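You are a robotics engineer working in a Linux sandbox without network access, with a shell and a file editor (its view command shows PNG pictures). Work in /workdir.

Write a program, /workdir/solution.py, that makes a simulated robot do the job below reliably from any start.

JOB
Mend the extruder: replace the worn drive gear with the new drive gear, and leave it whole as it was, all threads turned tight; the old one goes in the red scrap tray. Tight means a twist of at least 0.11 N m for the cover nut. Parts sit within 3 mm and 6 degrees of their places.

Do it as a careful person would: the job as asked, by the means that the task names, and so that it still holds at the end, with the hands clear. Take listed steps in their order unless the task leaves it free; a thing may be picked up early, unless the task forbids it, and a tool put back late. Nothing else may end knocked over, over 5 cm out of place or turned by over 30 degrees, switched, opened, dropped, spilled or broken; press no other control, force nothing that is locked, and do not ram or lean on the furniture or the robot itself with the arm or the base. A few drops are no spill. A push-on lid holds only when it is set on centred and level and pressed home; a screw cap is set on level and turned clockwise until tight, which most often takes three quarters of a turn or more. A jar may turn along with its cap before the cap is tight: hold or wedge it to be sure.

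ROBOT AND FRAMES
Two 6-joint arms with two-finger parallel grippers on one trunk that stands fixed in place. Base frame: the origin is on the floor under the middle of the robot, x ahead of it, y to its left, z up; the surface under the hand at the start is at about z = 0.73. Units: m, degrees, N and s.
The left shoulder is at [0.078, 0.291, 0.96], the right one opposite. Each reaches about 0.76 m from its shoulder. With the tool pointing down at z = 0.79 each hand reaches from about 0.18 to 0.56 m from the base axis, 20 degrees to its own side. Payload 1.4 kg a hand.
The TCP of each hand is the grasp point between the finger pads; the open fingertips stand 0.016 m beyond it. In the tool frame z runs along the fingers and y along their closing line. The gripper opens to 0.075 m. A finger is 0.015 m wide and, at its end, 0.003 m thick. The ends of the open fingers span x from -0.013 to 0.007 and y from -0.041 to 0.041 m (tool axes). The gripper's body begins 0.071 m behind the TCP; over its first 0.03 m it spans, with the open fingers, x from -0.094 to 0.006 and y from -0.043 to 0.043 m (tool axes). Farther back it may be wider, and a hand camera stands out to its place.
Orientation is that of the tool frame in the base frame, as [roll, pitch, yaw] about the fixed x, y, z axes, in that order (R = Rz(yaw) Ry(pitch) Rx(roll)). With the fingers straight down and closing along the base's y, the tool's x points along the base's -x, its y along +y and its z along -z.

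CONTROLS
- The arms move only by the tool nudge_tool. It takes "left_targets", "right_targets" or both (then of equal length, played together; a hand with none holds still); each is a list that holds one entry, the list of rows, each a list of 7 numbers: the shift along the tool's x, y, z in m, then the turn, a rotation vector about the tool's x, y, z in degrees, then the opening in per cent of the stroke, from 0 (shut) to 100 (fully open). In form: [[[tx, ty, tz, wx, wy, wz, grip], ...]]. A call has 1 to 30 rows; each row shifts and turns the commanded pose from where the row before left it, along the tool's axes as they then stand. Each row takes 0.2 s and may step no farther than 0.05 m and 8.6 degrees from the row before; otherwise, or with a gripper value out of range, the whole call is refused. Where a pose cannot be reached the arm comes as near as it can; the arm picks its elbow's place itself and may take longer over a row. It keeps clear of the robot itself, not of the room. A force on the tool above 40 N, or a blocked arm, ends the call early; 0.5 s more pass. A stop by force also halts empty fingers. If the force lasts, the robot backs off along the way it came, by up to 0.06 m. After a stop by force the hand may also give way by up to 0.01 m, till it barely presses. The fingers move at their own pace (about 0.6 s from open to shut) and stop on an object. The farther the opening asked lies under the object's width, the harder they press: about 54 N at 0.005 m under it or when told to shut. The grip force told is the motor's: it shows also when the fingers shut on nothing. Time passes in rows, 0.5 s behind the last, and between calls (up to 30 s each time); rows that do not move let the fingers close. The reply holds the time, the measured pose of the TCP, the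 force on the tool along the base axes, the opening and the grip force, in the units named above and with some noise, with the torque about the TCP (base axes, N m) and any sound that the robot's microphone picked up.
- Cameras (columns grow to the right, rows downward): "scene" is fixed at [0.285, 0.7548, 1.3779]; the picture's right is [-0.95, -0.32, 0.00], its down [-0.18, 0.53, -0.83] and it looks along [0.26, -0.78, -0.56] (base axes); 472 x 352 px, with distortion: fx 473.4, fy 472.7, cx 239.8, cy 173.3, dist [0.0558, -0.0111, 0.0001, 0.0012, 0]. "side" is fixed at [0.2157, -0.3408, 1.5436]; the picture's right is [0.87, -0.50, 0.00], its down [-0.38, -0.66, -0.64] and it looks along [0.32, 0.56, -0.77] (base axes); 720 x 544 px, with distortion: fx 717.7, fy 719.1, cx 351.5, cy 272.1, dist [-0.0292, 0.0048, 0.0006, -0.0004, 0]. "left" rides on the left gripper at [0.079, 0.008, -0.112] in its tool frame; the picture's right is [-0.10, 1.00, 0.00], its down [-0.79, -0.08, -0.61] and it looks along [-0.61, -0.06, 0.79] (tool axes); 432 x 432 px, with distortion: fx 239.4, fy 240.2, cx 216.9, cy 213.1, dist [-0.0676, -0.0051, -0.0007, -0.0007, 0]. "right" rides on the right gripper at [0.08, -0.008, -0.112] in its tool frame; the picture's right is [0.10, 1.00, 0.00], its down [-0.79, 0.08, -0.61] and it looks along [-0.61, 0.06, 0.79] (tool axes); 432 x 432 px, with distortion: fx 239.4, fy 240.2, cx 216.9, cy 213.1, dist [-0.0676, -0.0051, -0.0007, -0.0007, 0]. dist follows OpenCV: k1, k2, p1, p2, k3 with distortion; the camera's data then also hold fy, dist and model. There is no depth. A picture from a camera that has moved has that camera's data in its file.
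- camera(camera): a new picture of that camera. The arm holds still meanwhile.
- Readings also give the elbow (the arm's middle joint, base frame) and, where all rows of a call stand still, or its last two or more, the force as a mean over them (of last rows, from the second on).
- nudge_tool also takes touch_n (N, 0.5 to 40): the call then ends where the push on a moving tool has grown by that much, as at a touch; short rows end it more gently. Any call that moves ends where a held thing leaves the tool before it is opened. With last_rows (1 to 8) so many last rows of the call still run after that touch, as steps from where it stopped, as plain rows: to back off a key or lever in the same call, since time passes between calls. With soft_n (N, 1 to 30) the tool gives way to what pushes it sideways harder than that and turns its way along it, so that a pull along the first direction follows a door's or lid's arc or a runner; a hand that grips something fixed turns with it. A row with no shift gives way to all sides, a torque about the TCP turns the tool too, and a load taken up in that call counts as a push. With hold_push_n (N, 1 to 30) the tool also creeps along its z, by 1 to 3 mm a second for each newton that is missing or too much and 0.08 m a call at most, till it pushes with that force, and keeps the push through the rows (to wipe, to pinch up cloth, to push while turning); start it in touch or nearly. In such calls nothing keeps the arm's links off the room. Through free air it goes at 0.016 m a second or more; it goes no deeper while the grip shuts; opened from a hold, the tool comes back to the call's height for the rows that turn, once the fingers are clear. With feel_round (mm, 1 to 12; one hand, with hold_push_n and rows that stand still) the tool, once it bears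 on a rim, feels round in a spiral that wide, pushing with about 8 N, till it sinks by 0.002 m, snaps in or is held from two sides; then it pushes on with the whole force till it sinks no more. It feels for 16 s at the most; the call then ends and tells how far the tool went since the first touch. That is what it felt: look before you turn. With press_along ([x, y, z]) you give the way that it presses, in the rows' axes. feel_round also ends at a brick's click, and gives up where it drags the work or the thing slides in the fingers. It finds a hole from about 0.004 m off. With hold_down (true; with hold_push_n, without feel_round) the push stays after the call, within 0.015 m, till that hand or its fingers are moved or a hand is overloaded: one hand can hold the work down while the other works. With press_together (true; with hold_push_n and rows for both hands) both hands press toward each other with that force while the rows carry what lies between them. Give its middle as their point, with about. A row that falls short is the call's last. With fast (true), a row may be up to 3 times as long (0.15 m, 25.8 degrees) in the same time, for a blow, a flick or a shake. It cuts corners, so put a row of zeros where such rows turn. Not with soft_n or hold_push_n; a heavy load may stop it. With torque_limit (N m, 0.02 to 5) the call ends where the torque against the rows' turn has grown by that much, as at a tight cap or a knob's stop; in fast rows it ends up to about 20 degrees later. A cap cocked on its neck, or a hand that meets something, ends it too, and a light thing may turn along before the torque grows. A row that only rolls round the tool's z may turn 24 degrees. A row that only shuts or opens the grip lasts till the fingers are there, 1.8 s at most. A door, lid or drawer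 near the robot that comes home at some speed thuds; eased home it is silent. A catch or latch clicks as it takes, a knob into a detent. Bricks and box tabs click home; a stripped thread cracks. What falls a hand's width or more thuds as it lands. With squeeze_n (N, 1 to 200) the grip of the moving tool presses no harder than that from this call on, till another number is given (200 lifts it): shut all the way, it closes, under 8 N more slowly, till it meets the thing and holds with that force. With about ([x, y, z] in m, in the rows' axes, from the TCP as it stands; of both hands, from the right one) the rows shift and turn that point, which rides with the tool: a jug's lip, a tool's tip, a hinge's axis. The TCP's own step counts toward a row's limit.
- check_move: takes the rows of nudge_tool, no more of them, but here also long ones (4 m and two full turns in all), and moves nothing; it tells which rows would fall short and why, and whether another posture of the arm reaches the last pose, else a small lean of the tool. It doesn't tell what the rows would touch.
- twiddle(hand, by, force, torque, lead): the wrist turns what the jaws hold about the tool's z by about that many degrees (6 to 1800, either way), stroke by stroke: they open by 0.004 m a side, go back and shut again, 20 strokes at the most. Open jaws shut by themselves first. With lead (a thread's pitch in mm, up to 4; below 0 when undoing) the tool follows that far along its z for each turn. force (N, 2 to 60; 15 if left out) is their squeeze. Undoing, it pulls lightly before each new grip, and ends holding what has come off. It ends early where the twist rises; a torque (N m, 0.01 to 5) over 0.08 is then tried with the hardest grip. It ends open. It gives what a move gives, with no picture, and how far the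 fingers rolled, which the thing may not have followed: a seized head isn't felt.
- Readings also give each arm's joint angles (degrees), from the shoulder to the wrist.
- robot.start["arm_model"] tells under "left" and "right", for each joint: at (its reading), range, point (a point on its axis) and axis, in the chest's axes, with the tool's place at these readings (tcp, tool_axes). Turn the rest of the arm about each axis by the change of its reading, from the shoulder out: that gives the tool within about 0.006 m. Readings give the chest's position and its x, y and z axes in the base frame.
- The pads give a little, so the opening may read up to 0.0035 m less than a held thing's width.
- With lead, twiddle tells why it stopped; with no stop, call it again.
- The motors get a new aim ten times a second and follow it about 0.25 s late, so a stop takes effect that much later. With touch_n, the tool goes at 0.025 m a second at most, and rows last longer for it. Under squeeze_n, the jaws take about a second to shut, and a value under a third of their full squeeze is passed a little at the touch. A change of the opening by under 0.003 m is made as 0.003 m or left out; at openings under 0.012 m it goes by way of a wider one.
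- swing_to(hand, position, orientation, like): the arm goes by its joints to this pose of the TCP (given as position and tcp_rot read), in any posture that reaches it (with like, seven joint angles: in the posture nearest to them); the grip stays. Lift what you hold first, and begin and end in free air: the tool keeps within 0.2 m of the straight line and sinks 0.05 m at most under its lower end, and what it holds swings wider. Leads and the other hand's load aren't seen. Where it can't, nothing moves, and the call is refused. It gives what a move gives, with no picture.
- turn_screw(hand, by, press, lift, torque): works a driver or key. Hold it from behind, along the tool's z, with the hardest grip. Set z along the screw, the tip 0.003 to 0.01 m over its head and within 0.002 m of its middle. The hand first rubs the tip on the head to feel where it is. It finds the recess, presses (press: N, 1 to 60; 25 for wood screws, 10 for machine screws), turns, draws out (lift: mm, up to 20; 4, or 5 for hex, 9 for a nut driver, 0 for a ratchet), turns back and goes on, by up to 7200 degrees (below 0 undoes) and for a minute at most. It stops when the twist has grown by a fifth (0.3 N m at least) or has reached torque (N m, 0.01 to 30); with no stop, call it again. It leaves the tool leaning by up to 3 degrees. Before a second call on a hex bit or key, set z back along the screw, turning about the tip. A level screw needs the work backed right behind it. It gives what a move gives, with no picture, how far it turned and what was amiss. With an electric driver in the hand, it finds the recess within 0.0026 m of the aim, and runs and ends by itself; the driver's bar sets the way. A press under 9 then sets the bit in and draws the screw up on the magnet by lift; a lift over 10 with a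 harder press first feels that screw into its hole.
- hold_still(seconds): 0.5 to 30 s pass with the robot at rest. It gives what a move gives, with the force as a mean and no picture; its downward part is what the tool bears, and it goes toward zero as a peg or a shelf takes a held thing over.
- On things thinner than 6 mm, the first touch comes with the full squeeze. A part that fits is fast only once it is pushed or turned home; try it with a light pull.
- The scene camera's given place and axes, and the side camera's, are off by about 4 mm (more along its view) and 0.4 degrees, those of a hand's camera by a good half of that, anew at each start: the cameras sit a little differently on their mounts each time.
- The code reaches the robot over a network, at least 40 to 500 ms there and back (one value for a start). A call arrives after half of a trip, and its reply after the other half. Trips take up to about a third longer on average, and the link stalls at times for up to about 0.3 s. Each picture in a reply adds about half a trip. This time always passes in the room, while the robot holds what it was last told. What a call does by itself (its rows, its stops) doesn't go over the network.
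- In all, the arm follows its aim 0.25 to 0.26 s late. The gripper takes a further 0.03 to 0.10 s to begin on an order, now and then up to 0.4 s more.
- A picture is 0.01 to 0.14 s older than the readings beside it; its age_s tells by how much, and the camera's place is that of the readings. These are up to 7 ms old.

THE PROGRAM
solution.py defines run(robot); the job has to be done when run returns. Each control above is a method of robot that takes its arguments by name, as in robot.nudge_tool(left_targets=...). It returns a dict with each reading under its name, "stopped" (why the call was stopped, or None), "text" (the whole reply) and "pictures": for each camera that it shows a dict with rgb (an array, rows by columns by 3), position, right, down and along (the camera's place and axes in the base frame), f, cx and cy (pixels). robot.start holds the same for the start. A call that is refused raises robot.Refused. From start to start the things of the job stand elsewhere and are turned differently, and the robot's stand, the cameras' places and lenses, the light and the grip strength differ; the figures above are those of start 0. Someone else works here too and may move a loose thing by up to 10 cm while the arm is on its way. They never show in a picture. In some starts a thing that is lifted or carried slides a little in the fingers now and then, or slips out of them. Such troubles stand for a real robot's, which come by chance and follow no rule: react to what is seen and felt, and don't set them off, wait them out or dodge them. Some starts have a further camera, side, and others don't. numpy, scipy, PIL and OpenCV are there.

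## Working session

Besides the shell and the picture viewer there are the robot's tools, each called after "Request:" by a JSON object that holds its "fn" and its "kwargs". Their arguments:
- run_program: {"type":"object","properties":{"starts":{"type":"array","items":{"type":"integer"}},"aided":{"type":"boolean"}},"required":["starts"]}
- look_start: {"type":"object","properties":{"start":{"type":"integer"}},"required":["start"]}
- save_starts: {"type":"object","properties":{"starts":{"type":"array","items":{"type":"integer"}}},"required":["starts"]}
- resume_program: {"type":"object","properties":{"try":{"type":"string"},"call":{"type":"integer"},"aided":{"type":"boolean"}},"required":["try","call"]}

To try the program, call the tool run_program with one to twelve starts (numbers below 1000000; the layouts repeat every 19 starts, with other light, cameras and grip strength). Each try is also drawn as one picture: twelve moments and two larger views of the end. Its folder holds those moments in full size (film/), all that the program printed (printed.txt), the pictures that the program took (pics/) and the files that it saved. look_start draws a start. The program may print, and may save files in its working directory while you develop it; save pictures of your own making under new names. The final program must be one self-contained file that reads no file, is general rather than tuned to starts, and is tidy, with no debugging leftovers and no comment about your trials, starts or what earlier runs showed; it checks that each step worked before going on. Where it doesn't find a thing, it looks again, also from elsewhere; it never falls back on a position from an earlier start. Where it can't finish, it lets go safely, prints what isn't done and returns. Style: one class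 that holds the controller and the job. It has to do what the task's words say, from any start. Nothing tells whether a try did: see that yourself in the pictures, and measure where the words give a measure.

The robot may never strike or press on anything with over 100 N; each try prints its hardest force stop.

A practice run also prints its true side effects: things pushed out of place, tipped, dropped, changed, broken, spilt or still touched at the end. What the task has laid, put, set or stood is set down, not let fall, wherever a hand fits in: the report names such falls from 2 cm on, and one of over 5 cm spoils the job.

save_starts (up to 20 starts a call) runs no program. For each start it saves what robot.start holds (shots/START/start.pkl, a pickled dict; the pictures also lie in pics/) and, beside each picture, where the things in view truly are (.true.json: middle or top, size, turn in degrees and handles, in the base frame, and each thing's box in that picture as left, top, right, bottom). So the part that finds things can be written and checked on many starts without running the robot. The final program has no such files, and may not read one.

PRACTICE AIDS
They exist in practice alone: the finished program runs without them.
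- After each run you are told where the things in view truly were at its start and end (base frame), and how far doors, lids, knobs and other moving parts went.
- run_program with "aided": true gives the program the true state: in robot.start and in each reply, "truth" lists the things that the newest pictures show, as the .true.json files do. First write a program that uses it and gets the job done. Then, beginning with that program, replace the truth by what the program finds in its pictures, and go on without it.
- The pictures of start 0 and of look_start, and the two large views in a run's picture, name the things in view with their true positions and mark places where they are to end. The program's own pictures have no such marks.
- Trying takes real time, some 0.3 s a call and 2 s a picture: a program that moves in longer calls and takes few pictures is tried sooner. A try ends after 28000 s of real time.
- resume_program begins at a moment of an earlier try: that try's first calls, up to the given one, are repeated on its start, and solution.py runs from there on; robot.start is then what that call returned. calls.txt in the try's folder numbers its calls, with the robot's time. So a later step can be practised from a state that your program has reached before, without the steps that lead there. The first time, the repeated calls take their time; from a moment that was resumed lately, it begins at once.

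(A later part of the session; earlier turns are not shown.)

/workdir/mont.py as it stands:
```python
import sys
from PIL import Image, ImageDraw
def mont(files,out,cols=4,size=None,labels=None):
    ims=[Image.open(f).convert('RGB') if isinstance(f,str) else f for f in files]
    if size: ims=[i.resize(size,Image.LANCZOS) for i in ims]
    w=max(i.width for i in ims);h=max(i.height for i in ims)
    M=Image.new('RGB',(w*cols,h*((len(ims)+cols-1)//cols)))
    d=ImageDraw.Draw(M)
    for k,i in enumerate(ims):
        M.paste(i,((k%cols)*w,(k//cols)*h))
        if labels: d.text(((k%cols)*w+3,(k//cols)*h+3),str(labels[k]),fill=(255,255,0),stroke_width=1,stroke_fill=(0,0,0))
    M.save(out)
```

Request:
{"fn": "run_program", "kwargs": {"starts": [3,14,15,17,25,27,28,32,19,23,31,35], "aided": true}}

```text
start 3: the program ran to its end; ended at 886 s after 327 calls; force stops 0; side effects: none; picture: runs/034_start3/film.png
truly, at the start (base frame, m): new drive gear middle [0.462, 0.046, 0.747], turned 175.0 degrees; extruder cover middle [0.525, 0.08, 0.804], turned -90.0 degrees; cover nut middle [0.525, 0.115, 0.815], turned -90.0 degrees; cover nut middle [0.525, 0.045, 0.815], turned -90.0 degrees; feed wheel middle [0.525, 0.08, 0.819], turned -90.0 degrees; red scrap tray top [0.559, -0.099, 0.743], turned 21.0 degrees; extruder body middle [0.525, 0.08, 0.78], turned -90.0 degrees; scrap tray middle [0.559, -0.099, 0.75], turned 21.0 degrees; printer repair board middle [0.535, 0.08, 0.741], turned -90.0 degrees
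truly, at the end (base frame, m): new drive gear middle [0.525, 0.08, 0.791], turned 70.0 degrees; extruder cover middle [0.525, 0.08, 0.804], turned -91.0 degrees; cover nut middle [0.526, 0.115, 0.815], turned -72.0 degrees; cover nut middle [0.524, 0.045, 0.815], turned -63.0 degrees; feed wheel middle [0.525, 0.08, 0.819], turned -92.0 degrees; worn drive gear middle [0.55, -0.104, 0.751], turned -18.0 degrees; red scrap tray top [0.559, -0.099, 0.743], turned 21.0 degrees; extruder body middle [0.525, 0.08, 0.78], turned -91.0 degrees; printer repair board middle [0.535, 0.08, 0.741], turned -90.0 degrees; scrap tray middle [0.559, -0.099, 0.75], turned 21.0 degrees; extruder leaflet middle [0.783, 0.101, 0.863], turned -92.0 degrees; yellow bench cloth middle [0.606, -0.383, 0.749], its own corners [[0.542, -0.316, 0.739], [0.591, -0.387, 0.73], [0.579, -0.429, 0.742], [0.66, -0.312, 0.731]], 25% lying open
The extruder is mended.
cpu 33.503350273 clock 886.1

start 14: the program ran to its end; ended at 1108 s after 420 calls; force stops 0; side effects: none; picture: runs/034_start14/film.png
truly, at the start (base frame, m): new drive gear middle [0.52, 0.204, 0.747], turned 34.0 degrees; extruder cover middle [0.525, 0.08, 0.804], turned -90.0 degrees; cover nut middle [0.525, 0.115, 0.815], turned -90.0 degrees; cover nut middle [0.525, 0.045, 0.815], turned -90.0 degrees; feed wheel middle [0.525, 0.08, 0.819], turned -90.0 degrees; red scrap tray top [0.551, -0.104, 0.743], turned -32.0 degrees; extruder body middle [0.525, 0.08, 0.78], turned -90.0 degrees; printer repair board middle [0.535, 0.08, 0.741], turned -90.0 degrees; scrap tray middle [0.551, -0.104, 0.75], turned -32.0 degrees
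truly, at the end (base frame, m): new drive gear middle [0.525, 0.081, 0.791], turned -49.0 degrees; extruder cover middle [0.525, 0.081, 0.804], turned -91.0 degrees; cover nut middle [0.524, 0.045, 0.815], turned 21.0 degrees; cover nut middle [0.526, 0.115, 0.815], turned 34.0 degrees; feed wheel middle [0.525, 0.08, 0.819], turned -91.0 degrees; extruder body middle [0.525, 0.08, 0.78], turned -91.0 degrees; printer repair board middle [0.535, 0.08, 0.741], turned -90.0 degrees; scrap tray middle [0.551, -0.104, 0.75], turned -32.0 degrees; extruder leaflet middle [0.785, 0.059, 0.863], turned -94.0 degrees; yellow bench cloth middle [0.606, -0.383, 0.749], its own corners [[0.542, -0.316, 0.739], [0.591, -0.387, 0.73], [0.579, -0.429, 0.742], [0.66, -0.312, 0.731]], 25% lying open
Trying again: the cover nut 1 is not where it should be.
Trying again: the cover nut 2 is not where it should be.
The extruder is mended.
cpu 79.104648641 clock 1108.1

start 15: the program ran to its end; ended at 924 s after 319 calls; force stops 0; side effects: none; picture: runs/034_start15/film.png
truly, at the start (base frame, m): new drive gear middle [0.438, 0.077, 0.747], turned 162.0 degrees; extruder cover middle [0.525, 0.08, 0.804], turned -90.0 degrees; cover nut middle [0.525, 0.115, 0.815], turned -90.0 degrees; cover nut middle [0.525, 0.045, 0.815], turned -90.0 degrees; feed wheel middle [0.525, 0.08, 0.819], turned -90.0 degrees; red scrap tray top [0.57, -0.067, 0.743], turned 121.0 degrees; extruder body middle [0.525, 0.08, 0.78], turned -90.0 degrees; printer repair board middle [0.535, 0.08, 0.741], turned -90.0 degrees; scrap tray middle [0.57, -0.067, 0.75], turned 121.0 degrees
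truly, at the end (base frame, m): extruder cover middle [0.525, 0.081, 0.804], turned -90.0 degrees; cover nut middle [0.526, 0.115, 0.815], turned -30.0 degrees; cover nut middle [0.524, 0.045, 0.815], turned 14.0 degrees; feed wheel middle [0.525, 0.08, 0.819], turned -92.0 degrees; worn drive gear middle [0.568, -0.061, 0.751], turned -37.0 degrees; red scrap tray top [0.57, -0.067, 0.743], turned 121.0 degrees; extruder body middle [0.525, 0.08, 0.78], turned -91.0 degrees; printer repair board middle [0.535, 0.08, 0.741], turned -90.0 degrees; scrap tray middle [0.57, -0.067, 0.75], turned 121.0 degrees; extruder leaflet middle [0.856, -0.001, 0.863], turned -94.0 degrees; yellow bench cloth middle [0.606, -0.383, 0.749], its own corners [[0.542, -0.316, 0.739], [0.591, -0.387, 0.73], [0.579, -0.429, 0.742], [0.66, -0.312, 0.731]], 25% lying open
The extruder is mended.
cpu 30.386104243 clock 923.5

start 17: the program ran to its end; ended at 853 s after 308 calls; force stops 0; side effects: none; picture: runs/034_start17/film.png
truly, at the start (base frame, m): new drive gear middle [0.426, 0.0, 0.747], turned -109.0 degrees; extruder cover middle [0.525, 0.08, 0.804], turned -90.0 degrees; cover nut middle [0.525, 0.115, 0.815], turned -90.0 degrees; cover nut middle [0.525, 0.045, 0.815], turned -90.0 degrees; feed wheel middle [0.525, 0.08, 0.819], turned -90.0 degrees; red scrap tray top [0.575, -0.12, 0.743], turned -90.0 degrees; extruder body middle [0.525, 0.08, 0.78], turned -90.0 degrees; scrap tray middle [0.575, -0.12, 0.75], turned -90.0 degrees; printer repair board middle [0.535, 0.08, 0.741], turned -90.0 degrees
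truly, at the end (base frame, m): new drive gear middle [0.525, 0.08, 0.791], turned -162.0 degrees; extruder cover middle [0.525, 0.081, 0.804], turned -90.0 degrees; cover nut middle [0.526, 0.115, 0.815], turned -43.0 degrees; cover nut middle [0.524, 0.045, 0.815], turned -3.0 degrees; feed wheel middle [0.525, 0.08, 0.819], turned -92.0 degrees; worn drive gear middle [0.584, -0.108, 0.751], turned -39.0 degrees; red scrap tray top [0.575, -0.12, 0.743], turned -90.0 degrees; extruder body middle [0.525, 0.08, 0.78], turned -91.0 degrees; printer repair board middle [0.535, 0.08, 0.741], turned -90.0 degrees; scrap tray middle [0.575, -0.12, 0.75], turned -90.0 degrees; extruder leaflet middle [0.802, 0.078, 0.863], turned -85.0 degrees; yellow bench cloth middle [0.606, -0.383, 0.749], its own corners [[0.542, -0.316, 0.739], [0.591, -0.387, 0.73], [0.579, -0.429, 0.742], [0.66, -0.312, 0.731]], 25% lying open
The extruder is mended.
cpu 32.121416799 clock 853.0

start 25: the program ran to its end; ended at 952 s after 368 calls; force stops 0; side effects: none; picture: runs/034_start25/film.png
truly, at the start (base frame, m): new drive gear middle [0.395, 0.014, 0.737], turned 88.0 degrees; extruder cover middle [0.525, 0.08, 0.804], turned -90.0 degrees; cover nut middle [0.525, 0.115, 0.815], turned -90.0 degrees; cover nut middle [0.525, 0.045, 0.815], turned -90.0 degrees; feed wheel middle [0.525, 0.08, 0.819], turned -90.0 degrees; red scrap tray top [0.575, -0.12, 0.743], turned -90.0 degrees; extruder body middle [0.525, 0.08, 0.78], turned -90.0 degrees; printer repair board middle [0.535, 0.08, 0.741], turned -90.0 degrees; scrap tray middle [0.575, -0.12, 0.75], turned -90.0 degrees
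truly, at the end (base frame, m): new drive gear middle [0.525, 0.08, 0.791], turned 7.0 degrees; extruder cover middle [0.525, 0.08, 0.804], turned -91.0 degrees; cover nut middle [0.526, 0.115, 0.815], turned -48.0 degrees; cover nut middle [0.524, 0.045, 0.815], turned 18.0 degrees; feed wheel middle [0.525, 0.08, 0.819], turned -92.0 degrees; worn drive gear middle [0.599, -0.104, 0.751], turned -36.0 degrees; red scrap tray top [0.575, -0.12, 0.743], turned -90.0 degrees; extruder body middle [0.525, 0.08, 0.78], turned -91.0 degrees; printer repair board middle [0.535, 0.08, 0.741], turned -90.0 degrees; scrap tray middle [0.575, -0.12, 0.75], turned -90.0 degrees; extruder leaflet middle [0.842, 0.042, 0.863], turned -83.0 degrees; yellow bench cloth middle [0.606, -0.383, 0.749], its own corners [[0.542, -0.316, 0.739], [0.591, -0.387, 0.73], [0.579, -0.429, 0.742], [0.66, -0.312, 0.731]], 25% lying open
The extruder is mended.
cpu 42.598933212 clock 951.8

start 27: the program ran to its end; ended at 370 s after 117 calls; force stops 0; side effects: none; picture: runs/034_start27/film.png
truly, at the start (base frame, m): new drive gear middle [0.46, 0.022, 0.747], turned -28.0 degrees; extruder cover middle [0.525, 0.08, 0.804], turned -90.0 degrees; cover nut middle [0.525, 0.115, 0.815], turned -90.0 degrees; cover nut middle [0.525, 0.045, 0.815], turned -90.0 degrees; feed wheel middle [0.525, 0.08, 0.819], turned -90.0 degrees; red scrap tray top [0.573, -0.078, 0.743], turned -132.0 degrees; extruder body middle [0.525, 0.08, 0.78], turned -90.0 degrees; printer repair board middle [0.535, 0.08, 0.741], turned -90.0 degrees; scrap tray middle [0.573, -0.078, 0.75], turned -132.0 degrees
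truly, at the end (base frame, m): new drive gear middle [0.46, 0.022, 0.747], turned -28.0 degrees; extruder cover middle [0.526, 0.08, 0.804], turned -89.0 degrees; cover nut middle [0.367, 0.14, 0.737], turned -5.0 degrees; cover nut middle [0.365, 0.214, 0.737], turned 60.0 degrees; feed wheel middle [0.487, -0.039, 0.745], turned -74.0 degrees; red scrap tray top [0.573, -0.078, 0.743], turned -132.0 degrees; extruder body middle [0.525, 0.08, 0.78], turned -89.0 degrees; printer repair board middle [0.535, 0.08, 0.741], turned -90.0 degrees; yellow bench cloth middle [0.606, -0.383, 0.749], its own corners [[0.542, -0.316, 0.739], [0.591, -0.387, 0.73], [0.579, -0.429, 0.742], [0.66, -0.312, 0.731]], 25% lying open; scrap tray middle [0.573, -0.078, 0.75], turned -132.0 degrees; pink screen cloth middle [0.605, 0.513, 0.751], its own corners [[0.566, 0.601, 0.732], [0.589, 0.51, 0.731], [0.641, 0.447, 0.731], [0.622, 0.545, 0.78]], 20% lying open
Stopped: the seat of the cover is out of reach. Not done: take off the cover, scrap the worn gear, put on the new gear, put on the cover, put on the cover nut 1, put on the cover nut 2, put on the feed wheel
cpu 11.428858431 clock 369.6

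start 28: the program ran to its end; ended at 1049 s after 379 calls; force stops 0; side effects: none; picture: runs/034_start28/film.png
truly, at the start (base frame, m): new drive gear middle [0.442, 0.116, 0.747], turned -62.0 degrees; extruder cover middle [0.525, 0.08, 0.804], turned -90.0 degrees; cover nut middle [0.525, 0.115, 0.815], turned -90.0 degrees; cover nut middle [0.525, 0.045, 0.815], turned -90.0 degrees; feed wheel middle [0.525, 0.08, 0.819], turned -90.0 degrees; red scrap tray top [0.566, -0.066, 0.743], turned -105.0 degrees; extruder body middle [0.525, 0.08, 0.78], turned -90.0 degrees; printer repair board middle [0.535, 0.08, 0.741], turned -90.0 degrees; scrap tray middle [0.566, -0.066, 0.75], turned -105.0 degrees
truly, at the end (base frame, m): new drive gear middle [0.525, 0.08, 0.791], turned -128.0 degrees; extruder cover middle [0.526, 0.08, 0.804], turned -91.0 degrees; cover nut middle [0.525, 0.115, 0.815], turned -32.0 degrees; cover nut middle [0.524, 0.045, 0.815], turned -43.0 degrees; feed wheel middle [0.525, 0.08, 0.819], turned -34.0 degrees; red scrap tray top [0.566, -0.066, 0.743], turned -105.0 degrees; extruder body middle [0.525, 0.08, 0.78], turned -91.0 degrees; printer repair board middle [0.535, 0.08, 0.741], turned -90.0 degrees; scrap tray middle [0.566, -0.066, 0.75], turned -105.0 degrees; extruder leaflet middle [0.784, 0.155, 0.863], turned -89.0 degrees; yellow bench cloth middle [0.606, -0.383, 0.749], its own corners [[0.542, -0.316, 0.739], [0.591, -0.387, 0.73], [0.579, -0.429, 0.742], [0.66, -0.312, 0.731]], 25% lying open
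Trying again: the cover nut 1 is not where it should be.
Trying again: the cover nut 2 is not where it should be.
The extruder is mended.
cpu 41.272673015 clock 1048.4

start 32: the program ran to its end; ended at 895 s after 359 calls; force stops 0; side effects: none; picture: runs/034_start32/film.png
truly, at the start (base frame, m): new drive gear middle [0.426, 0.114, 0.747], turned 77.0 degrees; extruder cover middle [0.525, 0.08, 0.804], turned -90.0 degrees; cover nut middle [0.525, 0.115, 0.815], turned -90.0 degrees; cover nut middle [0.525, 0.045, 0.815], turned -90.0 degrees; feed wheel middle [0.525, 0.08, 0.819], turned -90.0 degrees; worn drive gear middle [0.525, 0.08, 0.791], turned -90.0 degrees; red scrap tray top [0.554, -0.097, 0.743], turned -166.0 degrees; scrap tray middle [0.554, -0.097, 0.75], turned -166.0 degrees; extruder body middle [0.525, 0.08, 0.78], turned -90.0 degrees; printer repair board middle [0.535, 0.08, 0.741], turned -90.0 degrees
truly, at the end (base frame, m): new drive gear middle [0.525, 0.08, 0.791], turned 16.0 degrees; extruder cover middle [0.526, 0.081, 0.804], turned -91.0 degrees; cover nut middle [0.526, 0.115, 0.815], turned -123.0 degrees; cover nut middle [0.524, 0.045, 0.815], turned 10.0 degrees; feed wheel middle [0.525, 0.08, 0.819], turned -92.0 degrees; worn drive gear middle [0.551, -0.102, 0.751], turned -40.0 degrees; red scrap tray top [0.554, -0.097, 0.743], turned -166.0 degrees; extruder body middle [0.525, 0.08, 0.78], turned -91.0 degrees; printer repair board middle [0.535, 0.08, 0.741], turned -90.0 degrees; scrap tray middle [0.554, -0.097, 0.75], turned -166.0 degrees; extruder leaflet middle [0.805, 0.019, 0.863], turned -89.0 degrees; yellow bench cloth middle [0.606, -0.383, 0.749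], its own corners [[0.542, -0.316, 0.739], [0.591, -0.387, 0.73], [0.579, -0.429, 0.742], [0.66, -0.312, 0.731]], 25% lying open
The extruder is mended.
cpu 34.844850286 clock 895.0

start 19: the program ran to its end; ended at 824 s after 290 calls; force stops 0; side effects: none; picture: runs/034_start19/film.png
truly, at the start (base frame, m): new drive gear middle [0.47, -0.035, 0.747], turned -105.0 degrees; extruder cover middle [0.525, 0.13, 0.804], turned -90.0 degrees; cover nut middle [0.525, 0.165, 0.815], turned -90.0 degrees; cover nut middle [0.525, 0.095, 0.815], turned -90.0 degrees; feed wheel middle [0.525, 0.13, 0.819], turned -90.0 degrees; red scrap tray top [0.577, -0.01, 0.743], turned 153.0 degrees; extruder body middle [0.525, 0.13, 0.78], turned -90.0 degrees; scrap tray middle [0.577, -0.01, 0.75], turned 153.0 degrees; printer repair board middle [0.535, 0.13, 0.741], turned -90.0 degrees; pink screen cloth middle [0.605, 0.563, 0.751], its own corners [[0.566, 0.651, 0.732], [0.589, 0.56, 0.731], [0.641, 0.497, 0.731], [0.622, 0.595, 0.78]], 20% lying open
truly, at the end (base frame, m): new drive gear middle [0.525, 0.13, 0.791], turned -162.0 degrees; extruder cover middle [0.525, 0.131, 0.804], turned -92.0 degrees; cover nut middle [0.525, 0.165, 0.815], turned -32.0 degrees; cover nut middle [0.524, 0.095, 0.815], turned -28.0 degrees; feed wheel middle [0.525, 0.13, 0.819], turned -91.0 degrees; red scrap tray top [0.577, -0.01, 0.743], turned 152.0 degrees; extruder body middle [0.525, 0.13, 0.78], turned -91.0 degrees; printer repair board middle [0.535, 0.13, 0.741], turned -90.0 degrees; scrap tray middle [0.577, -0.01, 0.75], turned 152.0 degrees; extruder leaflet middle [0.806, 0.156, 0.863], turned -94.0 degrees; yellow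 bench cloth middle [0.606, -0.333, 0.749], its own corners [[0.542, -0.266, 0.739], [0.591, -0.337, 0.73], [0.579, -0.379, 0.742], [0.66, -0.262, 0.731]], 25% lying open
The extruder is mended.
cpu 29.966235452 clock 824.2

start 23: the program ran to its end; ended at 1009 s after 385 calls; force stops 0; side effects: none; picture: runs/034_start23/film.png
truly, at the start (base frame, m): new drive gear middle [0.396, 0.028, 0.737], turned -93.0 degrees; extruder cover middle [0.525, 0.08, 0.804], turned -90.0 degrees; cover nut middle [0.525, 0.115, 0.815], turned -90.0 degrees; cover nut middle [0.525, 0.045, 0.815], turned -90.0 degrees; feed wheel middle [0.525, 0.08, 0.819], turned -90.0 degrees; red scrap tray top [0.595, -0.041, 0.743], turned -101.0 degrees; extruder body middle [0.525, 0.08, 0.78], turned -90.0 degrees; printer repair board middle [0.535, 0.08, 0.741], turned -90.0 degrees; scrap tray middle [0.595, -0.041, 0.75], turned -101.0 degrees
truly, at the end (base frame, m): new drive gear middle [0.525, 0.08, 0.791], turned 157.0 degrees; extruder cover middle [0.525, 0.081, 0.804], turned -90.0 degrees; cover nut middle [0.526, 0.115, 0.815], turned -24.0 degrees; cover nut middle [0.524, 0.045, 0.815], turned 16.0 degrees; feed wheel middle [0.525, 0.08, 0.819], turned -91.0 degrees; worn drive gear middle [0.608, -0.025, 0.751], turned -18.0 degrees; red scrap tray top [0.595, -0.041, 0.743], turned -101.0 degrees; extruder body middle [0.525, 0.08, 0.78], turned -91.0 degrees; printer repair board middle [0.535, 0.08, 0.741], turned -90.0 degrees; scrap tray middle [0.595, -0.041, 0.75], turned -101.0 degrees; extruder leaflet middle [0.78, 0.08, 0.863], turned -90.0 degrees; yellow bench cloth middle [0.606, -0.383, 0.749], its own corners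 [[0.542, -0.316, 0.739], [0.591, -0.387, 0.73], [0.579, -0.429, 0.742], [0.66, -0.312, 0.731]], 25% lying open
The extruder is mended.
cpu 40.249332563 clock 1009.0

start 31: the program ran to its end; ended at 817 s after 341 calls; force stops 0; side effects: none; picture: runs/034_start31/film.png
truly, at the start (base frame, m): new drive gear middle [0.401, -0.012, 0.737], turned -90.0 degrees; extruder cover middle [0.525, 0.08, 0.804], turned -90.0 degrees; cover nut middle [0.525, 0.115, 0.815], turned -90.0 degrees; cover nut middle [0.525, 0.045, 0.815], turned -90.0 degrees; feed wheel middle [0.525, 0.08, 0.819], turned -90.0 degrees; red scrap tray top [0.575, -0.12, 0.743], turned -90.0 degrees; extruder body middle [0.525, 0.08, 0.78], turned -90.0 degrees; printer repair board middle [0.535, 0.08, 0.741], turned -90.0 degrees; scrap tray middle [0.575, -0.12, 0.75], turned -90.0 degrees
truly, at the end (base frame, m): new drive gear middle [0.505, 0.074, 0.791], turned 81.0 degrees; extruder cover middle [0.507, -0.048, 0.743], turned 178.0 degrees; cover nut middle [0.507, 0.109, 0.815], turned -35.0 degrees; cover nut middle [0.359, 0.074, 0.737], turned -22.0 degrees; feed wheel middle [0.452, -0.007, 0.745], turned 0.0 degrees; worn drive gear middle [0.561, -0.12, 0.751], turned -46.0 degrees; red scrap tray top [0.552, -0.128, 0.743], turned -93.0 degrees; extruder body middle [0.505, 0.074, 0.78], turned -93.0 degrees; printer repair board middle [0.515, 0.073, 0.741], turned -92.0 degrees; scrap tray middle [0.552, -0.128, 0.75], turned -93.0 degrees; yellow bench cloth middle [0.606, -0.383, 0.749], its own corners [[0.542, -0.316, 0.739], [0.591, -0.387, 0.73], [0.579, -0.429, 0.742], [0.66, -0.312, 0.731]], 25% lying open
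Trying again: the cover nut 2 is not where it should be.
Trying again: the cover nut 2 is not where it should be.
Trying again: the extruder was out of sight.
Trying again: the extruder was out of sight.
Trying again: the extruder was out of sight.
Trying again: the extruder was out of sight.
Trying again: the extruder was out of sight.
Stopped: the cover nut 2 is out of reach. Not done: put on the cover nut 2, put on the feed wheel
cpu 48.499669695 clock 817.2

start 35: the program ran to its end; ended at 848 s after 333 calls; force stops 0; side effects: none; picture: runs/034_start35/film.png
truly, at the start (base frame, m): new drive gear middle [0.437, -0.138, 0.747], turned -118.0 degrees; extruder cover middle [0.525, 0.08, 0.804], turned -90.0 degrees; cover nut middle [0.525, 0.115, 0.815], turned -90.0 degrees; cover nut middle [0.525, 0.045, 0.815], turned -90.0 degrees; feed wheel middle [0.525, 0.08, 0.819], turned -90.0 degrees; red scrap tray top [0.575, -0.12, 0.743], turned -90.0 degrees; extruder body middle [0.525, 0.08, 0.78], turned -90.0 degrees; scrap tray middle [0.575, -0.12, 0.75], turned -90.0 degrees; printer repair board middle [0.535, 0.08, 0.741], turned -90.0 degrees; yellow bench cloth middle [0.606, -0.383, 0.749], its own corners [[0.542, -0.316, 0.739], [0.591, -0.387, 0.73], [0.579, -0.429, 0.742], [0.66, -0.312, 0.731]], 25% lying open
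truly, at the end (base frame, m): new drive gear middle [0.525, 0.08, 0.791], turned -162.0 degrees; extruder cover middle [0.525, 0.081, 0.804], turned -90.0 degrees; cover nut middle [0.526, 0.115, 0.815], turned -31.0 degrees; cover nut middle [0.524, 0.045, 0.815], turned 31.0 degrees; feed wheel middle [0.525, 0.08, 0.819], turned -91.0 degrees; worn drive gear middle [0.589, -0.111, 0.751], turned -37.0 degrees; red scrap tray top [0.575, -0.12, 0.743], turned -90.0 degrees; extruder body middle [0.525, 0.08, 0.78], turned -91.0 degrees; printer repair board middle [0.535, 0.08, 0.741], turned -90.0 degrees; scrap tray middle [0.575, -0.12, 0.75], turned -90.0 degrees; extruder leaflet middle [0.829, 0.064, 0.863], turned -80.0 degrees; yellow bench cloth middle [0.606, -0.383, 0.749], its own corners [[0.542, -0.316, 0.739], [0.591, -0.387, 0.73], [0.579, -0.429, 0.742], [0.66, -0.312, 0.731]], 25% lying open
The extruder is mended.
cpu 35.588917895 clock 848.2
```

```bash
cd /workdir; python3 sm.py 034 | cut -c1-900; cat tr.sh; cat F.sed
```

```text
034_start3 [s:@0 41s] [t:fw@15 36s ! 23 None heard: pop] [t:cn1@31 109s st14] [t:cn2@63 128s st23] [t:c@105 30s] [s:wg@117 52s] [p:ng@137 47s in1] [p:c@158 34s] [p:cn1@173 144s st13] [p:cn2@227 164s st22 ti2] [p:fw@291 80s of2] 
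034_start14 [s:@0 39s] [t:fw@15 32s ! 23 None heard: pop] [t:cn1@30 102s st14] [t:cn2@60 127s st25] [t:c@101 35s] [s:wg@116 55s] [p:ng@138 42s in1] [p:c@159 33s] [p:cn1@175 217s of2 pl2 st13 in5 Trying again: the cover nut 1 is not where it should be.] [p:cn2@252 330s of5 pl5 st23 in2 Trying again: the cover nut 2 is not where it should be.] [p:fw@385 75s of2] 
034_start15 [s:@0 43s] [t:fw@15 42s ! 25 None heard: pop] [t:cn1@33 115s st15] [t:cn2@66 151s st26] [t:c@111 39s] [s:wg@126 55s] [p:ng@146 48s in1] [p:c@167 38s] [p:cn1@184 149s st14 ti2] [p:cn2@236 170s st24] [p:fw@296 54s] 
034_start17 [s:@0 41s] [t:fw@15 34s ! 23 None heard: pop] [t:cn1@30 107s st14] [t:cn2@61 124s st22] [t:c@101 36s] [s:wg@115 60s] [p:ng@137 42s in1] [p:c@156 38s] [p:cn1@173 139s st13] [p:cn2@224 147s st20] [p:fw@279 63s] 
034_start19 [s:@0 43s] [t:fw@15 36s ! 23 None heard: pop] [t:cn1@31 109s st14] [t:cn2@62 109s st16] [t:c@94 32s] [s:wg@106 62s] [p:ng@130 49s in1] [p:c@153 38s] [p:cn1@170 131s st13] [p:cn2@215 141s st15] [p:fw@266 53s] 
034_start23 [s:@0 39s] [t:fw@15 34s ! 23 None heard: pop] [t:cn1@31 106s st14] [t:cn2@62 124s st24] [t:c@102 35s] [s:wg@116 52s] [p:ng@136 131s of4 in2 tip1] [p:c@189 32s] [p:cn1@204 129s st13] [p:cn2@253 261s of4 pl4 st22] [p:fw@362 48s] 
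034_start25 [s:@0 38s] [t:fw@15 32s ! 23 None heard: pop] [t:cn1@31 111s st14] [t:cn2@66 137s st26] [t:c@110 36s] [s:wg@127 77s] [p:ng@157 91s of2 in2 tip1] [p:c@196 58s of2] [p:cn1@222 126s st13] [p:cn2@271 167s st24] [p:fw@337 60s] 
034_start27 [s:@0 44s] [t:fw@15 35s ! 23 None heard: pop] [t:cn1@30 125s st17] [t:cn2@66 152s st30] [t:c@115 5s Stopped: the seat of the cover is out of reach. Not done: take off the] 
034_start28 [s:@0 43s] [t:fw@15 46s ! 27 None heard: pop] [t:cn1@35 106s st14 in1 ! 63 stopped in row 11 (left hand): the held thing left the  | Trying again: the cover nut 1 is not where it should be.] [t:cn2@65 149s st16 in1 ! 89 stopped in row 13 (left hand): the held thing left the  | Trying again: the cover nut 2 is not where it should be.] [t:c@111 36s] [s:wg@124 57s] [p:ng@144 43s in1] [p:c@163 39s] [p:cn1@180 141s st13] [p:cn2@229 177s st15 ti2] [p:fw@299 193s of5 pl2] 
034_start31 [s:@0 38s] [t:fw@15 31s ! 23 None heard: pop] [t:cn1@31 98s st14] [t:cn2@61 126s st17 in2 Trying again: the cover nut 2 is not where it should be. | Trying again: the cover nut 2 is not where it should be.] [t:c@103 31s] [s:wg@116 51s] [p:ng@138 80s in2 tip1] [p:c@174 34s] [p:cn1@191 152s of2 pl2 st13] [p:cn2@253 161s of7 pl2 FE5 Trying again: the extruder was out of sight. | Trying again: the extruder was out of sight. | Trying again: the extruder was out of sight. | Trying again: the extruder was out of sight. | Trying again: the extruder was out of sight. | Stopped: the cover nut 2 is out of reach. Not done: put on the cover n] 
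034_start32 [s:@0 38s] [t:fw@15 30s ! 23 None heard: pop] [t:cn1@30 108s st15] [t:cn2@64 132s st30] [t:c@110 34s ! 111 None left hand out of reach, approached as far as the ] [s:wg@124 48s] [p:ng@144 94s of4 in1] [p:c@185 37s] [p:cn1@204 134s st15 ti2] [p:cn2@258 159s st28 ti2] [p:fw@328 65s of2] 
034_start35 [s:@0 38s] [t:fw@15 33s ! 23 None heard: pop] [t:cn1@31 105s st15] [t:cn2@63 136s st30] [t:c@111 34s] [s:wg@126 74s] [p:ng@154 46s in1] [p:c@177 31s] [p:cn1@192 125s st14] [p:cn2@239 157s st28 ti2] [p:fw@308 49s] 
#!/bin/bash
# tr.sh run from to
awk -v a=${2:-0} -v b=${3:-99999} '{n=($1=="!")?$2:($1=="MARK")?$NF:$1; if(n+0>=a&&n+0<=b)print}' /workdir/runs/$1/trace.txt | grep -v 'measure_extruder(pic,12.*,0\.[5-9].) *$' | awk '{if($3~/^travel/&&p~/settle/){print}else{if(p!="")print p; if($3~/^settle/){p=$0;next}else print}; p=""}' | cut -c1-${W:-215} | sed 's/  */ /g'
s/rest\[[^]]*\]//; s/F\[[^]]*\]//; s/ Mz[-0-9.]*//; s/body \[.*//
```

View /workdir/runs/034_start31/film.png

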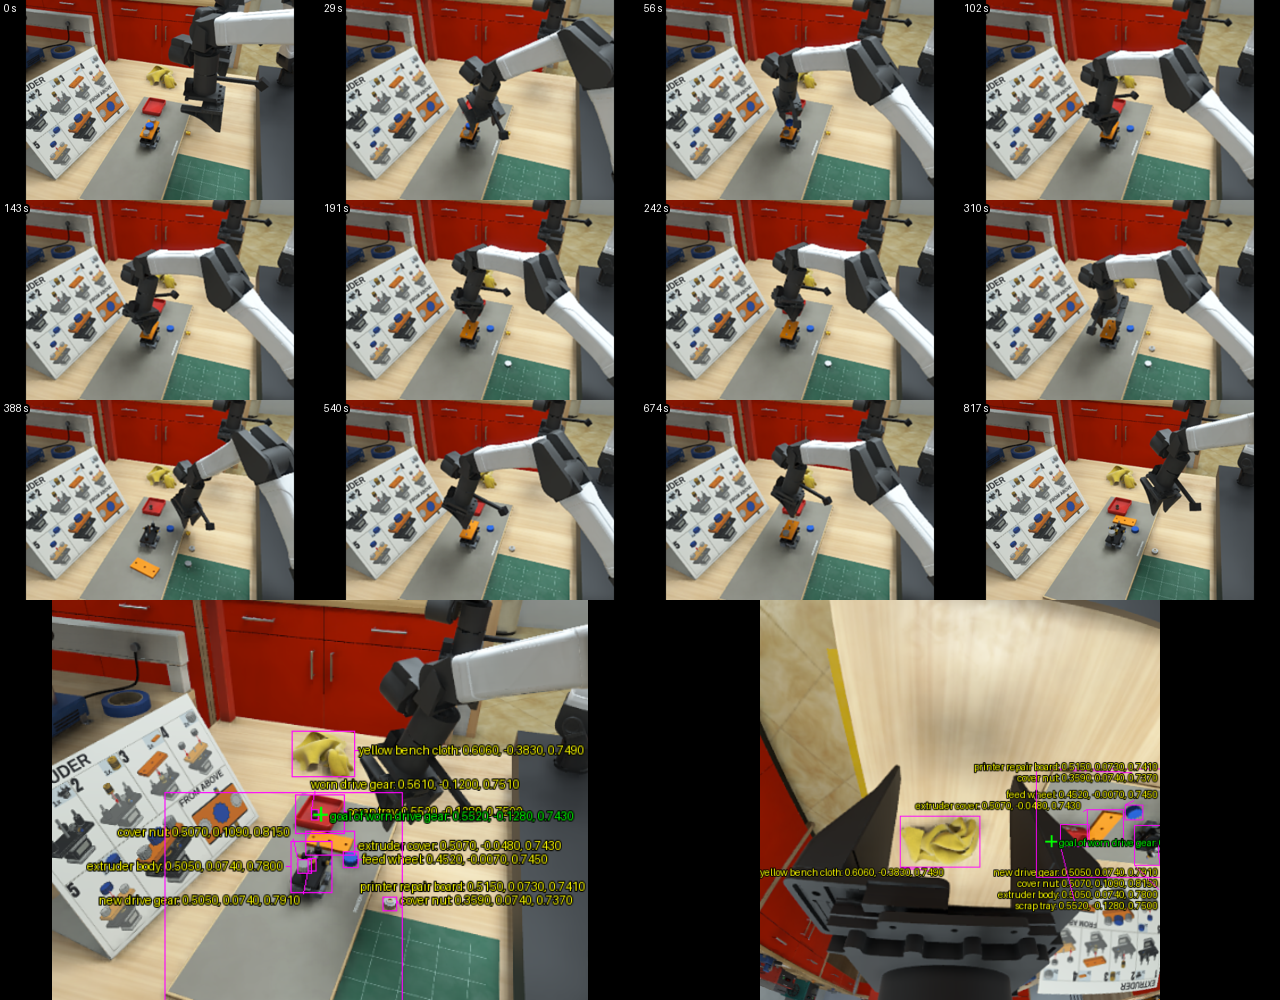

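```bash
cd /workdir; W=230 ./tr.sh 034_start31 240 300 | sed -f F.sed | head -120
```

```text
 240 634 stroke(cover nut 1,60,-110,12) -> True <1.5 35.4 30.0 y-110 t20> w21.1 g52 
 242 639 stroke(cover nut 1,60,-110,12) -> True <2.1 35.9 28.8 y-110 t20> w21.2 g55 
 ! 244 stopped in row 6 (left hand): the torque grew by the amount asked; the commanded pose is now the measured one stopped in row 6 (left hand): the torque grew by the amount asked; the commanded pose is now the measured on
 244 644 stroke(cover nut 1,60,-110,12) -> False <0.2 34.5 29.2 y-21 t21> w21.4 g55 
 244 644 tighten(cover nut 1,-110)
 252 654 tighten(cover nut 1,-110) -> True 
 252 654 let_go(seat,10)
MARK put_on cover nut 2 call 253
 253 656 put_on(cover nut 2)
 253 656 set_on(cover nut 2)
 253 656 fetch(cover nut 2)
 253 656 pick_up(cover nut 2,[356.3 58.7 751.3],None,(20,26,32,38))
 254 662 travel(<-160.8 -13.2 -26.1 y-39 t20>,41) -> <-160.4 -14.6 -26.0 y-39 t20> w40.9 g0 
 255 662 measure_loose(pic,cover nut 2,24,0.10) -> True [357.7 58.8 738.3]<-156.8 -15.3 -74.1 y-6 t0> q0.69 TRUE [371. 64. 737.] y-24 t180 
 256 666 settle(<-159.5 -13.1 -54.1 y-39 t20>) -> True <-159.4 -13.0 -54.4 y-39 t20> w40.9 g0 
 257 666 measure_loose(pic,cover nut 2,8,0.10) -> True [356.9 59.3 738.3]<-157.6 -14.8 -74.1 y-6 t0> q0.52 TRUE [371. 64. 737.] y-24 t180 
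 258 668 close_on(cover nut 2,<-157.6 -14.8 -74.1 y-6 t0>) -> <-159.0 -13.2 -54.0 y-39 t20> w21.1 g33 
 259 668 measure_loose(pic,cover nut 2,6,0.10) -> True [359.4 58.9 738.3]<-155.0 -15.2 -74.1 y-6 t0> q0.56 TRUE [372. 64. 738.] y-24 t180 
 259 668 offer(cover nut 2,-5.29,0)
 260 674 travel(<-4.3 -35.5 56.6 y-5 t20>) -> <-5.3 -35.5 54.4 y-5 t20> w21.1 g33  part<-1.1 -35.0 34.3 y28 t0> held[ 2.8 0.9 20.4] q0.56
 261 674 follow_load(pic,cover nut 2) -> held[ 1.6 -0.2 21.8] raw[ 1.6 -0.2 21.8] q0.65
 261 674 sight(0.20) -> (pic,True) <-3.9 -34.8 54.5 y-4 t19> w21.1 g33  part<1.7 -35.3 33.4 y31 t2> held[ 1.6 -0.2 21.8] q0.65  TRUE [525. 45. 844.] y10 t179 
 262 677 settle(<-5.1 -34.5 41.8 y-5 t18>) -> True <-4.7 -34.7 43.4 y-5 t18> w21.1 g33  part<0.4 -35.3 22.1 y30 t0> held[ 1.6 -0.2 21.8] q0.65
 263 677 follow_load(pic,cover nut 2) -> held[ 1.7 -0.2 21.6] raw[-0.1 -0.5 23.7] q0.61
 263 677 sight(0.20) -> (pic,True) <-4.2 -34.0 43.6 y-5 t18> w21.1 g33  part<0.7 -34.6 22.5 y29 t0> held[ 1.7 -0.2 21.6] q0.61  TRUE [525. 46. 833.] y9 t178 
 264 681 glide(<-4.9 -34.4 33.6 y-5 t18>,1.50,1.00) -> <-5.0 -34.2 32.3 y-5 t18> w21.1 g33  part<-0.1 -34.7 11.2 y29 t0> held[ 1.7 -0.2 21.6] q0.61
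 264 681 drive_home(cover nut 2,-5.29)
 265 681 follow_load(pic,cover nut 2) -> held[ 1.7 -0.2 21.7] raw[ 1.6 -0.2 21.8] q0.68
 265 681 sight(1) -> (pic,True) <-3.9 -34.9 31.1 y-4 t17> w21.1 g33  part<1.0 -34.9 9.9 y30 t1> held[ 1.7 -0.2 21.7] q0.68  TRUE [524. 46. 822.] y9 t178 
 265 681 catch_thread(cover nut 2)
 266 684 pull(cover nut 2,7)
 267 684 follow_load(pic,cover nut 2) -> held[ 1.5 -0.3 21.7] raw[-1.4 -0.5 25.5] q0.59
 267 684 sight(1) -> (pic,True) <-4.2 -32.9 31.9 y-75 t17> w21.1 g33  part<-2.9 -37.6 10.7 y-42 t1> held[ 1.5 -0.3 21.7] q0.59  TRUE [522. 44. 822.] y-61 t178 body 
 268 688 glide(<-2.4 -30.6 38.4 y-75 t17>) -> <-2.2 -31.6 38.6 y-75 t17> w21.1 g33  part<-1.1 -36.5 17.4 y-42 t0> held[ 1.5 -0.3 21.7] q0.59
 269 688 follow_load(pic,cover nut 2) -> held[ 0.1 -0.6 22.5] raw[-2.5 -0.9 26.5] q0.63
 269 688 sight(1) -> (pic,True) <-3.8 -32.8 38.5 y-75 t17> w21.1 g33  part<-2.3 -39.2 17.0 y-41 t3> held[ 0.1 -0.6 22.5] q0.63  TRUE [523. 44. 828.] y-61 t178 body
 269 688 pull(cover nut 2,7) -> True 
 269 688 catch_thread(cover nut 2) -> False 
 269 688 rescale(cover nut 2,-1.90) -> size 11.59
 269 688 drive_home(cover nut 2,-5.29) -> False 
 269 688 offer(cover nut 2,-5.29,1)
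 270 693 travel(<-4.1 -34.7 57.1 y-5 t14>) -> <-3.9 -35.1 58.3 y-5 t14> w21.1 g32  part<0.2 -35.4 37.7 y29 t0> held[ 1.2 -0.5 21. ] q0.63
 271 693 follow_load(pic,cover nut 2) -> held[ 1. -0.5 21.3] raw[ 2.2 -0.1 20.6] q0.55
 271 693 sight(0.20) -> (pic,True) <-4.4 -33.6 58.1 y-4 t14> w21.1 g32  part<-0.2 -33.7 37.1 y30 t0> held[ 1. -0.5 21.3] q0.55  TRUE [524. 47. 847.] y10 t174 
 272 696 settle(<-4.3 -34.6 41.4 y-5 t14>) -> True <-2.0 -35.9 45.6 y-5 t15> w21.1 g32  part<2.5 -36.3 24.7 y28 t1> held[ 1. -0.5 21.3] q0.55
 273 696 follow_load(pic,cover nut 2) -> held[ 0.8 -0.5 21.6] raw[ 2.6 -0.1 20.2] q0.60
 273 696 sight(0.20) -> (pic,True) <-0.7 -35.7 45.9 y-6 t15> w21.1 g32  part<4.0 -36.2 24.8 y29 t1> held[ 0.8 -0.5 21.6] q0.60  TRUE [527. 44. 835.] y8 t175 
 274 700 settle(<-4.5 -34.6 41.6 y-5 t14>) -> True <-5.1 -35.0 41.9 y-5 t14> w21.1 g33  part<-0.6 -35.4 20.7 y29 t0> held[ 0.8 -0.5 21.6] q0.60
 275 700 follow_load(pic,cover nut 2) -> held[ 0.7 -0.5 21.9] raw[ 1.5 -0.3 21.8] q0.60
 275 700 sight(0.20) -> (pic,True) <-4.7 -35.5 41.7 y-5 t14> w21.1 g33  part<0.1 -36.0 20.3 y29 t0> held[ 0.7 -0.5 21.9] q0.60  TRUE [523. 44. 831.] y9 t174 
 276 703 glide(<-4.8 -34.6 33.8 y-5 t14>,2) -> <-4.5 -34.4 33.8 y-5 t14> w21.1 g32  part<0.2 -34.9 12.4 y29 t0> held[ 0.7 -0.5 21.9] q0.60
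 278 712 glide(<-4.8 -34.6 33.8 y-5 t14>,1.50,1.00) -> <-4.6 -34.6 32.4 y-5 t14> w21.1 g32  part<0.2 -35.0 11.0 y29 t0> held[ 0.7 -0.5 21.9] q0.60
 278 712 drive_home(cover nut 2,-5.29)
 279 712 follow_load(pic,cover nut 2) -> held[ 0.6 -0.5 22.1] raw[-0.6 -0.6 23.9] q0.71
 279 712 sight(1) -> (pic,True) <-3.1 -34.6 31.7 y-4 t14> w21.1 g32  part<1.7 -34.5 10.1 y31 t1> held[ 0.6 -0.5 22.1] q0.71  TRUE [524. 47. 822.] y9 t174 
 279 712 catch_thread(cover nut 2)
 280 716 pull(cover nut 2,7)
 281 716 follow_load(pic,cover nut 2) -> held[-4.5 -1.5 27.7] raw[-4.5 -1.5 27.7] q0.58
 281 716 measure_extruder(pic,12,(2,2,1.50,1,1,1)) -> (<-32.9 -63.1 132.6 y-162 t56>,0.10) 
 282 716 follow_load(pic,cover nut 2) -> held[-5.3 -1.4 29.2] raw[-6.3 -1.6 30.6] q0.63
 282 716 measure_extruder(pic,30,(10,10,10,2,2,4)) -> (<-27.7 -55.4 137.6 y-160 t54>,0.29) 
 282 716 sight(1) -> (pic,False) <27.8 -32.5 48.8 y-74 t19> w21.4 g34  part<33.7 -45.4 22.7 y-4 t5> held[-5.3 -1.4 29.2] q0.63  TRUE [537. 51. 838.] y-57 t166 body 
 283 719 glide(<27.8 -32.5 55.8 y-74 t19>) -> <28.8 -33.6 58.5 y-74 t19> w21.2 g34  part<34.7 -46.5 32.4 y-4 t5> held[-5.3 -1.4 29.2] q0.63
 284 719 follow_load(pic,cover nut 2) -> held[-5.5 -1.5 29.5] raw[-5.9 -1.6 30.1] q0.64
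 284 719 measure_extruder(pic,12,(2,2,1.50,1,1,1)) -> (<-33.5 -65.6 141.7 y-162 t55>,0.19) 
 285 719 follow_load(pic,cover nut 2) -> held[-5.9 -1.5 30. ] raw[-7. -1.6 31.6] q0.66
 285 719 measure_extruder(pic,30,(10,10,10,2,2,4)) -> (<-47.3 -65.1 136.0 y-161 t55>,0.33) 
 285 719 sight(1) -> (pic,False) <28.8 -33.6 58.5 y-74 t20> w21.2 g34  part<35.1 -47.3 31.9 y-7 t5> held[-5.9 -1.5 30. ] q0.66  TRUE [554. 45. 850.] y-56 t168 body 
 285 719 pull(cover nut 2,7) -> True 
 285 719 catch_thread(cover nut 2) -> False 
 285 719 rescale(cover nut 2,-1.93) -> size 11.45
 285 719 drive_home(cover nut 2,-5.29) -> False 
 285 719 offer(cover nut 2,-5.29,2)
 286 725 travel(<-14.2 -34.0 61.6 y-5 t20>) -> <-13.9 -34.2 61.7 y-5 t20> w21.2 g34  part<0.3 -35.1 36.6 y62 t0> held[-4.8 -1.3 28.4] q0.66
 287 725 follow_load(pic,cover nut 2) -> held[-5. -1.4 28.8] raw[-14.4 1.9 22.4] q0.45
 287 725 measure_extruder(pic,12,(2,2,1.50,0.20,0.20,1)) -> (<21.2 -49.2 182.4 y-99 t57>,0.32) 
 288 725 follow_load(pic,cover nut 2) -> held[-4.6 -2.5 27.8] raw[-15.1 1.5 23.2] q0.47
 288 725 measure_extruder(pic,30,(10,10,10,2,2,4)) -> (<21.1 -49.3 182.7 y-99 t57>,0.32) 
 288 725 sight(0.20) -> (pic,False) <-13.9 -34.2 61.7 y-5 t20> w21.2 g34  part<-0.2 -36.2 37.0 y62 t0> held[-4.6 -2.5 27.8] q0.47  TRUE [514. 47. 854.] y13 t170 
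 288 725 find_extruder()
 289 728 travel(<-68.1 1.0 94.6 y19 t0>,None,False) -> <-65.9 1.4 90.1 y19 t1> w21.2 g34  part<-60.6 0.8 62.3 y86 t20> held[-4.6 -2.5 27.8] q0.47
 290 728 follow_load(pic,cover nut 2) -> held[-5.6 -2.2 29.1] raw[-5.5 -0.4 28.8] q0.46
 290 728 measure_extruder(pic,100,(20,20,5,1,1,8)) -> (<-157.8 98.9 315.0 y-83 t38>,0.29) 
 291 732 travel(<-35.3 66.5 94.6 y-81 t30>,None,False) -> <-36.1 66.7 90.9 y-80 t30> w21.2 g34  part<-35.3 47.3 68.4 y-15 t11> held[-5.6 -2.2 29.1] q0.46
 292 732 follow_load(pic,cover nut 2) -> held[-5.4 -1.7 29.4] raw[-5.5 -1.7 29.5] q0.62
 292 732 measure_extruder(pic,100,(20,20,5,1,1,8)) -> (<26.2 -64.8 247.5 y-166 t68>,0.29) 
 293 734 travel(<52.0 96.2 94.6 y-81 t30>,None,False) -> <51.2 96.2 94.2 y-81 t30> w21.2 g34  part<52.7 76.9 71.4 y-17 t11> held[-5.4 -1.7 29.4] q0.62
 294 734 follow_load(pic,cover nut 2) -> held[-5.6 -1.2 29.6] raw[-6.2 -1.3 30.5] q0.68
 294 734 measure_extruder(pic,100,(20,20,5,1,1,8)) -> (<-63.6 -49.0 247.7 y-170 t69>,0.19) 
 295 738 travel(<-137.0 41.8 94.6 y19 t0>,None,False) -> <-138.1 41.9 92.9 y19 t1> w21.2 g34  part<-132.8 42.7 63.1 y86 t21> held[-5.6 -1.2 29.6] q0.68
 296 738 follow_load(pic,cover nut 2) -> held[-5.7 -0.6 29.3] raw[-4. -1.2 29.4] q0.43
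 296 738 measure_extruder(pic,100,(20,20,5,1,1,8)) -> (<-199.1 135.7 339.3 y-90 t37>,0.27) 
 297 738 measure_extruder(pic,100,(20,20,5,1,1,8)) -> (<-502.3 151.7 -54.4 y31 t53>,0.53) 
 297 738 put_on(cover nut 2)
 297 738 set_on(cover nut 2)
 297 738 offer(cover nut 2,12.46,0)
 298 743 travel(<-14.7 -39.4 62.1 y12 t20>) -> <-14.9 -39.3 61.9 y12 t20> w21.2 g34  part<-0.2 -34.9 36.3 y82 t0> held[-5.7 -0.6 29.3] q0.43
 299 743 follow_load(pic,cover nut 2) -> held[-5.4 -1.1 29.5] raw[-5.7 -1.3 30. ] q0.61
 299 743 measure_extruder(pic,12,(2,2,1.50,0.20,0.20,1)) -> (<31.3 -46.4 192.2 y-91 t57>,0.03) 
 300 743 follow_load(pic,cover nut 2) -> held[-5.5 -1.2 29.6] raw[-5.9 -1.2 30.2] q0.62
 300 743 measure_extruder(pic,30,(10,10,10,2,2,4)) -> (<34.7 -59.9 169.2 y-91 t59>,0.28) 
 300 743 sight(0.20) -> (pic,False) <-14.9 -39.3 61.9 y12 t20> w21.2 g34  part<-0.1 -35.4 35.9 y80 t0> held[-5.5 -1.2 29.6] q0.62  TRUE [417. 210. 857.] y28 t170 
 300 743 find_extruder()
```

```bash
cd /workdir; cat lg.py; cat w1.py; cat v1.py
```

```text
import pickle,glob,numpy as np,cv2
from types import SimpleNamespace
from mender import *
from PIL import Image,ImageDraw
from mont import mont
np.set_printoptions(precision=2,suppress=True,linewidth=200)
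def log(run):
    f=open(f'/workdir/runs/{run}/log.pkl','rb');out=[]
    while True:
        try: out.append(pickle.load(f))
        except EOFError: return out
def ck(run,n=None):
    fs=sorted(glob.glob(f'/workdir/runs/{run}/ck_*.pkl'),key=lambda f:int(f.split('_')[-1][:-4]))
    f=fs[0] if n is None else [f for f in fs if int(f.split('_')[-1][:-4])<=n][-1]
    j=ExtruderRepair.__new__(ExtruderRepair);j.__dict__.update(pickle.load(open(f,'rb')));return j
def pics(run,cam='left'):
    out=[]
    for n,k,kw,r in log(run):
        if k=='camera' and kw['camera']==cam:
            p=r['pictures'][cam];p['n']=n;p['truth']=r.get('truth');p['reply']=r;out.append(p)
    return out
def draw(j,p,items,half=(55,45),z=5,gamma=.75,c=None):
    "items: (pose in camera,shapes,colour)"
    U=[]
    for T,sh,col in items:
        P,D=j.visible_edges(T,sh,p['hand'],1.0);U.append((j.project(p,carry(T,P)),col))
    if c is None: c=np.median(U[0][0],0) if len(U[0][0]) else (216,190)
    crop=[int(c[0]-half[0]),int(c[1]-half[1]),int(c[0]+half[0]),int(c[1]+half[1])]
    im=Image.fromarray((255*(p['rgb']/255.)**gamma).astype(np.uint8)).crop(crop);im=im.resize((int(im.width*z),int(im.height*z)),Image.BICUBIC);d=ImageDraw.Draw(im)
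    for u,col in U:
        for x,y in (u+.5-crop[:2])*z: d.ellipse([x-.7,y-.7,x+.7,y+.7],fill=col)
    return im.rotate(180)
def overlay(j,p,**k):
    items=[]
    for f in p.get('fits',[]):
        if f[0] in('load','loose'): items.insert(0,(f[1],f[2],'lime'))
    e=[f for f in p.get('fits',[]) if f[0]=='extruder']
    if e:
        pl=dict(e[-1][3]);items.append((e[-1][1][0],COVER[:1]+BODY[:1] if pl['cover']=='seat' else BODY+e[-1][2],'cyan'))
    return draw(j,p,items,**k) if items else Image.fromarray(p['rgb']).rotate(180)
import sys
from lg import *
run=sys.argv[1];a,b=int(sys.argv[2]),int(sys.argv[3])
for n,k,kw,r in log(run):
    if a<=n<=b and k!='camera':
        T=r.get('truth') or []
        s=' | '.join('%s %s y%.0f t%.0f'%(t['name'][-4:],np.array(t['centre'])*1e3,t['yaw'],t['tilt']) for t in T if t['name'] in('cover nut','extruder body') and 'centre' in t)
        print(n,k[:3],'M',r['left_moment'],'F',r['left_ft_force'],s)
import sys
from lg import *
run=sys.argv[1];ns=list(map(int,sys.argv[2].split(',')));half=tuple(map(int,sys.argv[3].split(','))) if len(sys.argv)>3 else (110,100)
j=ck(run,ns[0]);P={p['n']:p for p in pics(run)}
ims=[overlay(j,P[n],half=half,z=(600 if len(ns)<=4 else 420)/half[0]/2,**({"c":tuple(map(int,sys.argv[4].split(",")))} if len(sys.argv)>4 else {})) for n in ns]
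c=2 if len(ns)<=4 else 3
W=max(i.width for i in ims);H=max(i.height for i in ims);m=Image.new('RGB',(W*c,H*((len(ims)+c-1)//c)))
for k,(n,i) in enumerate(zip(ns,ims)):
    m.paste(i,(k%c*W,k//c*H));ImageDraw.Draw(m).text((k%c*W+4,k//c*H+4),str(n),fill='yellow')
m.save('pics/v.png')
```

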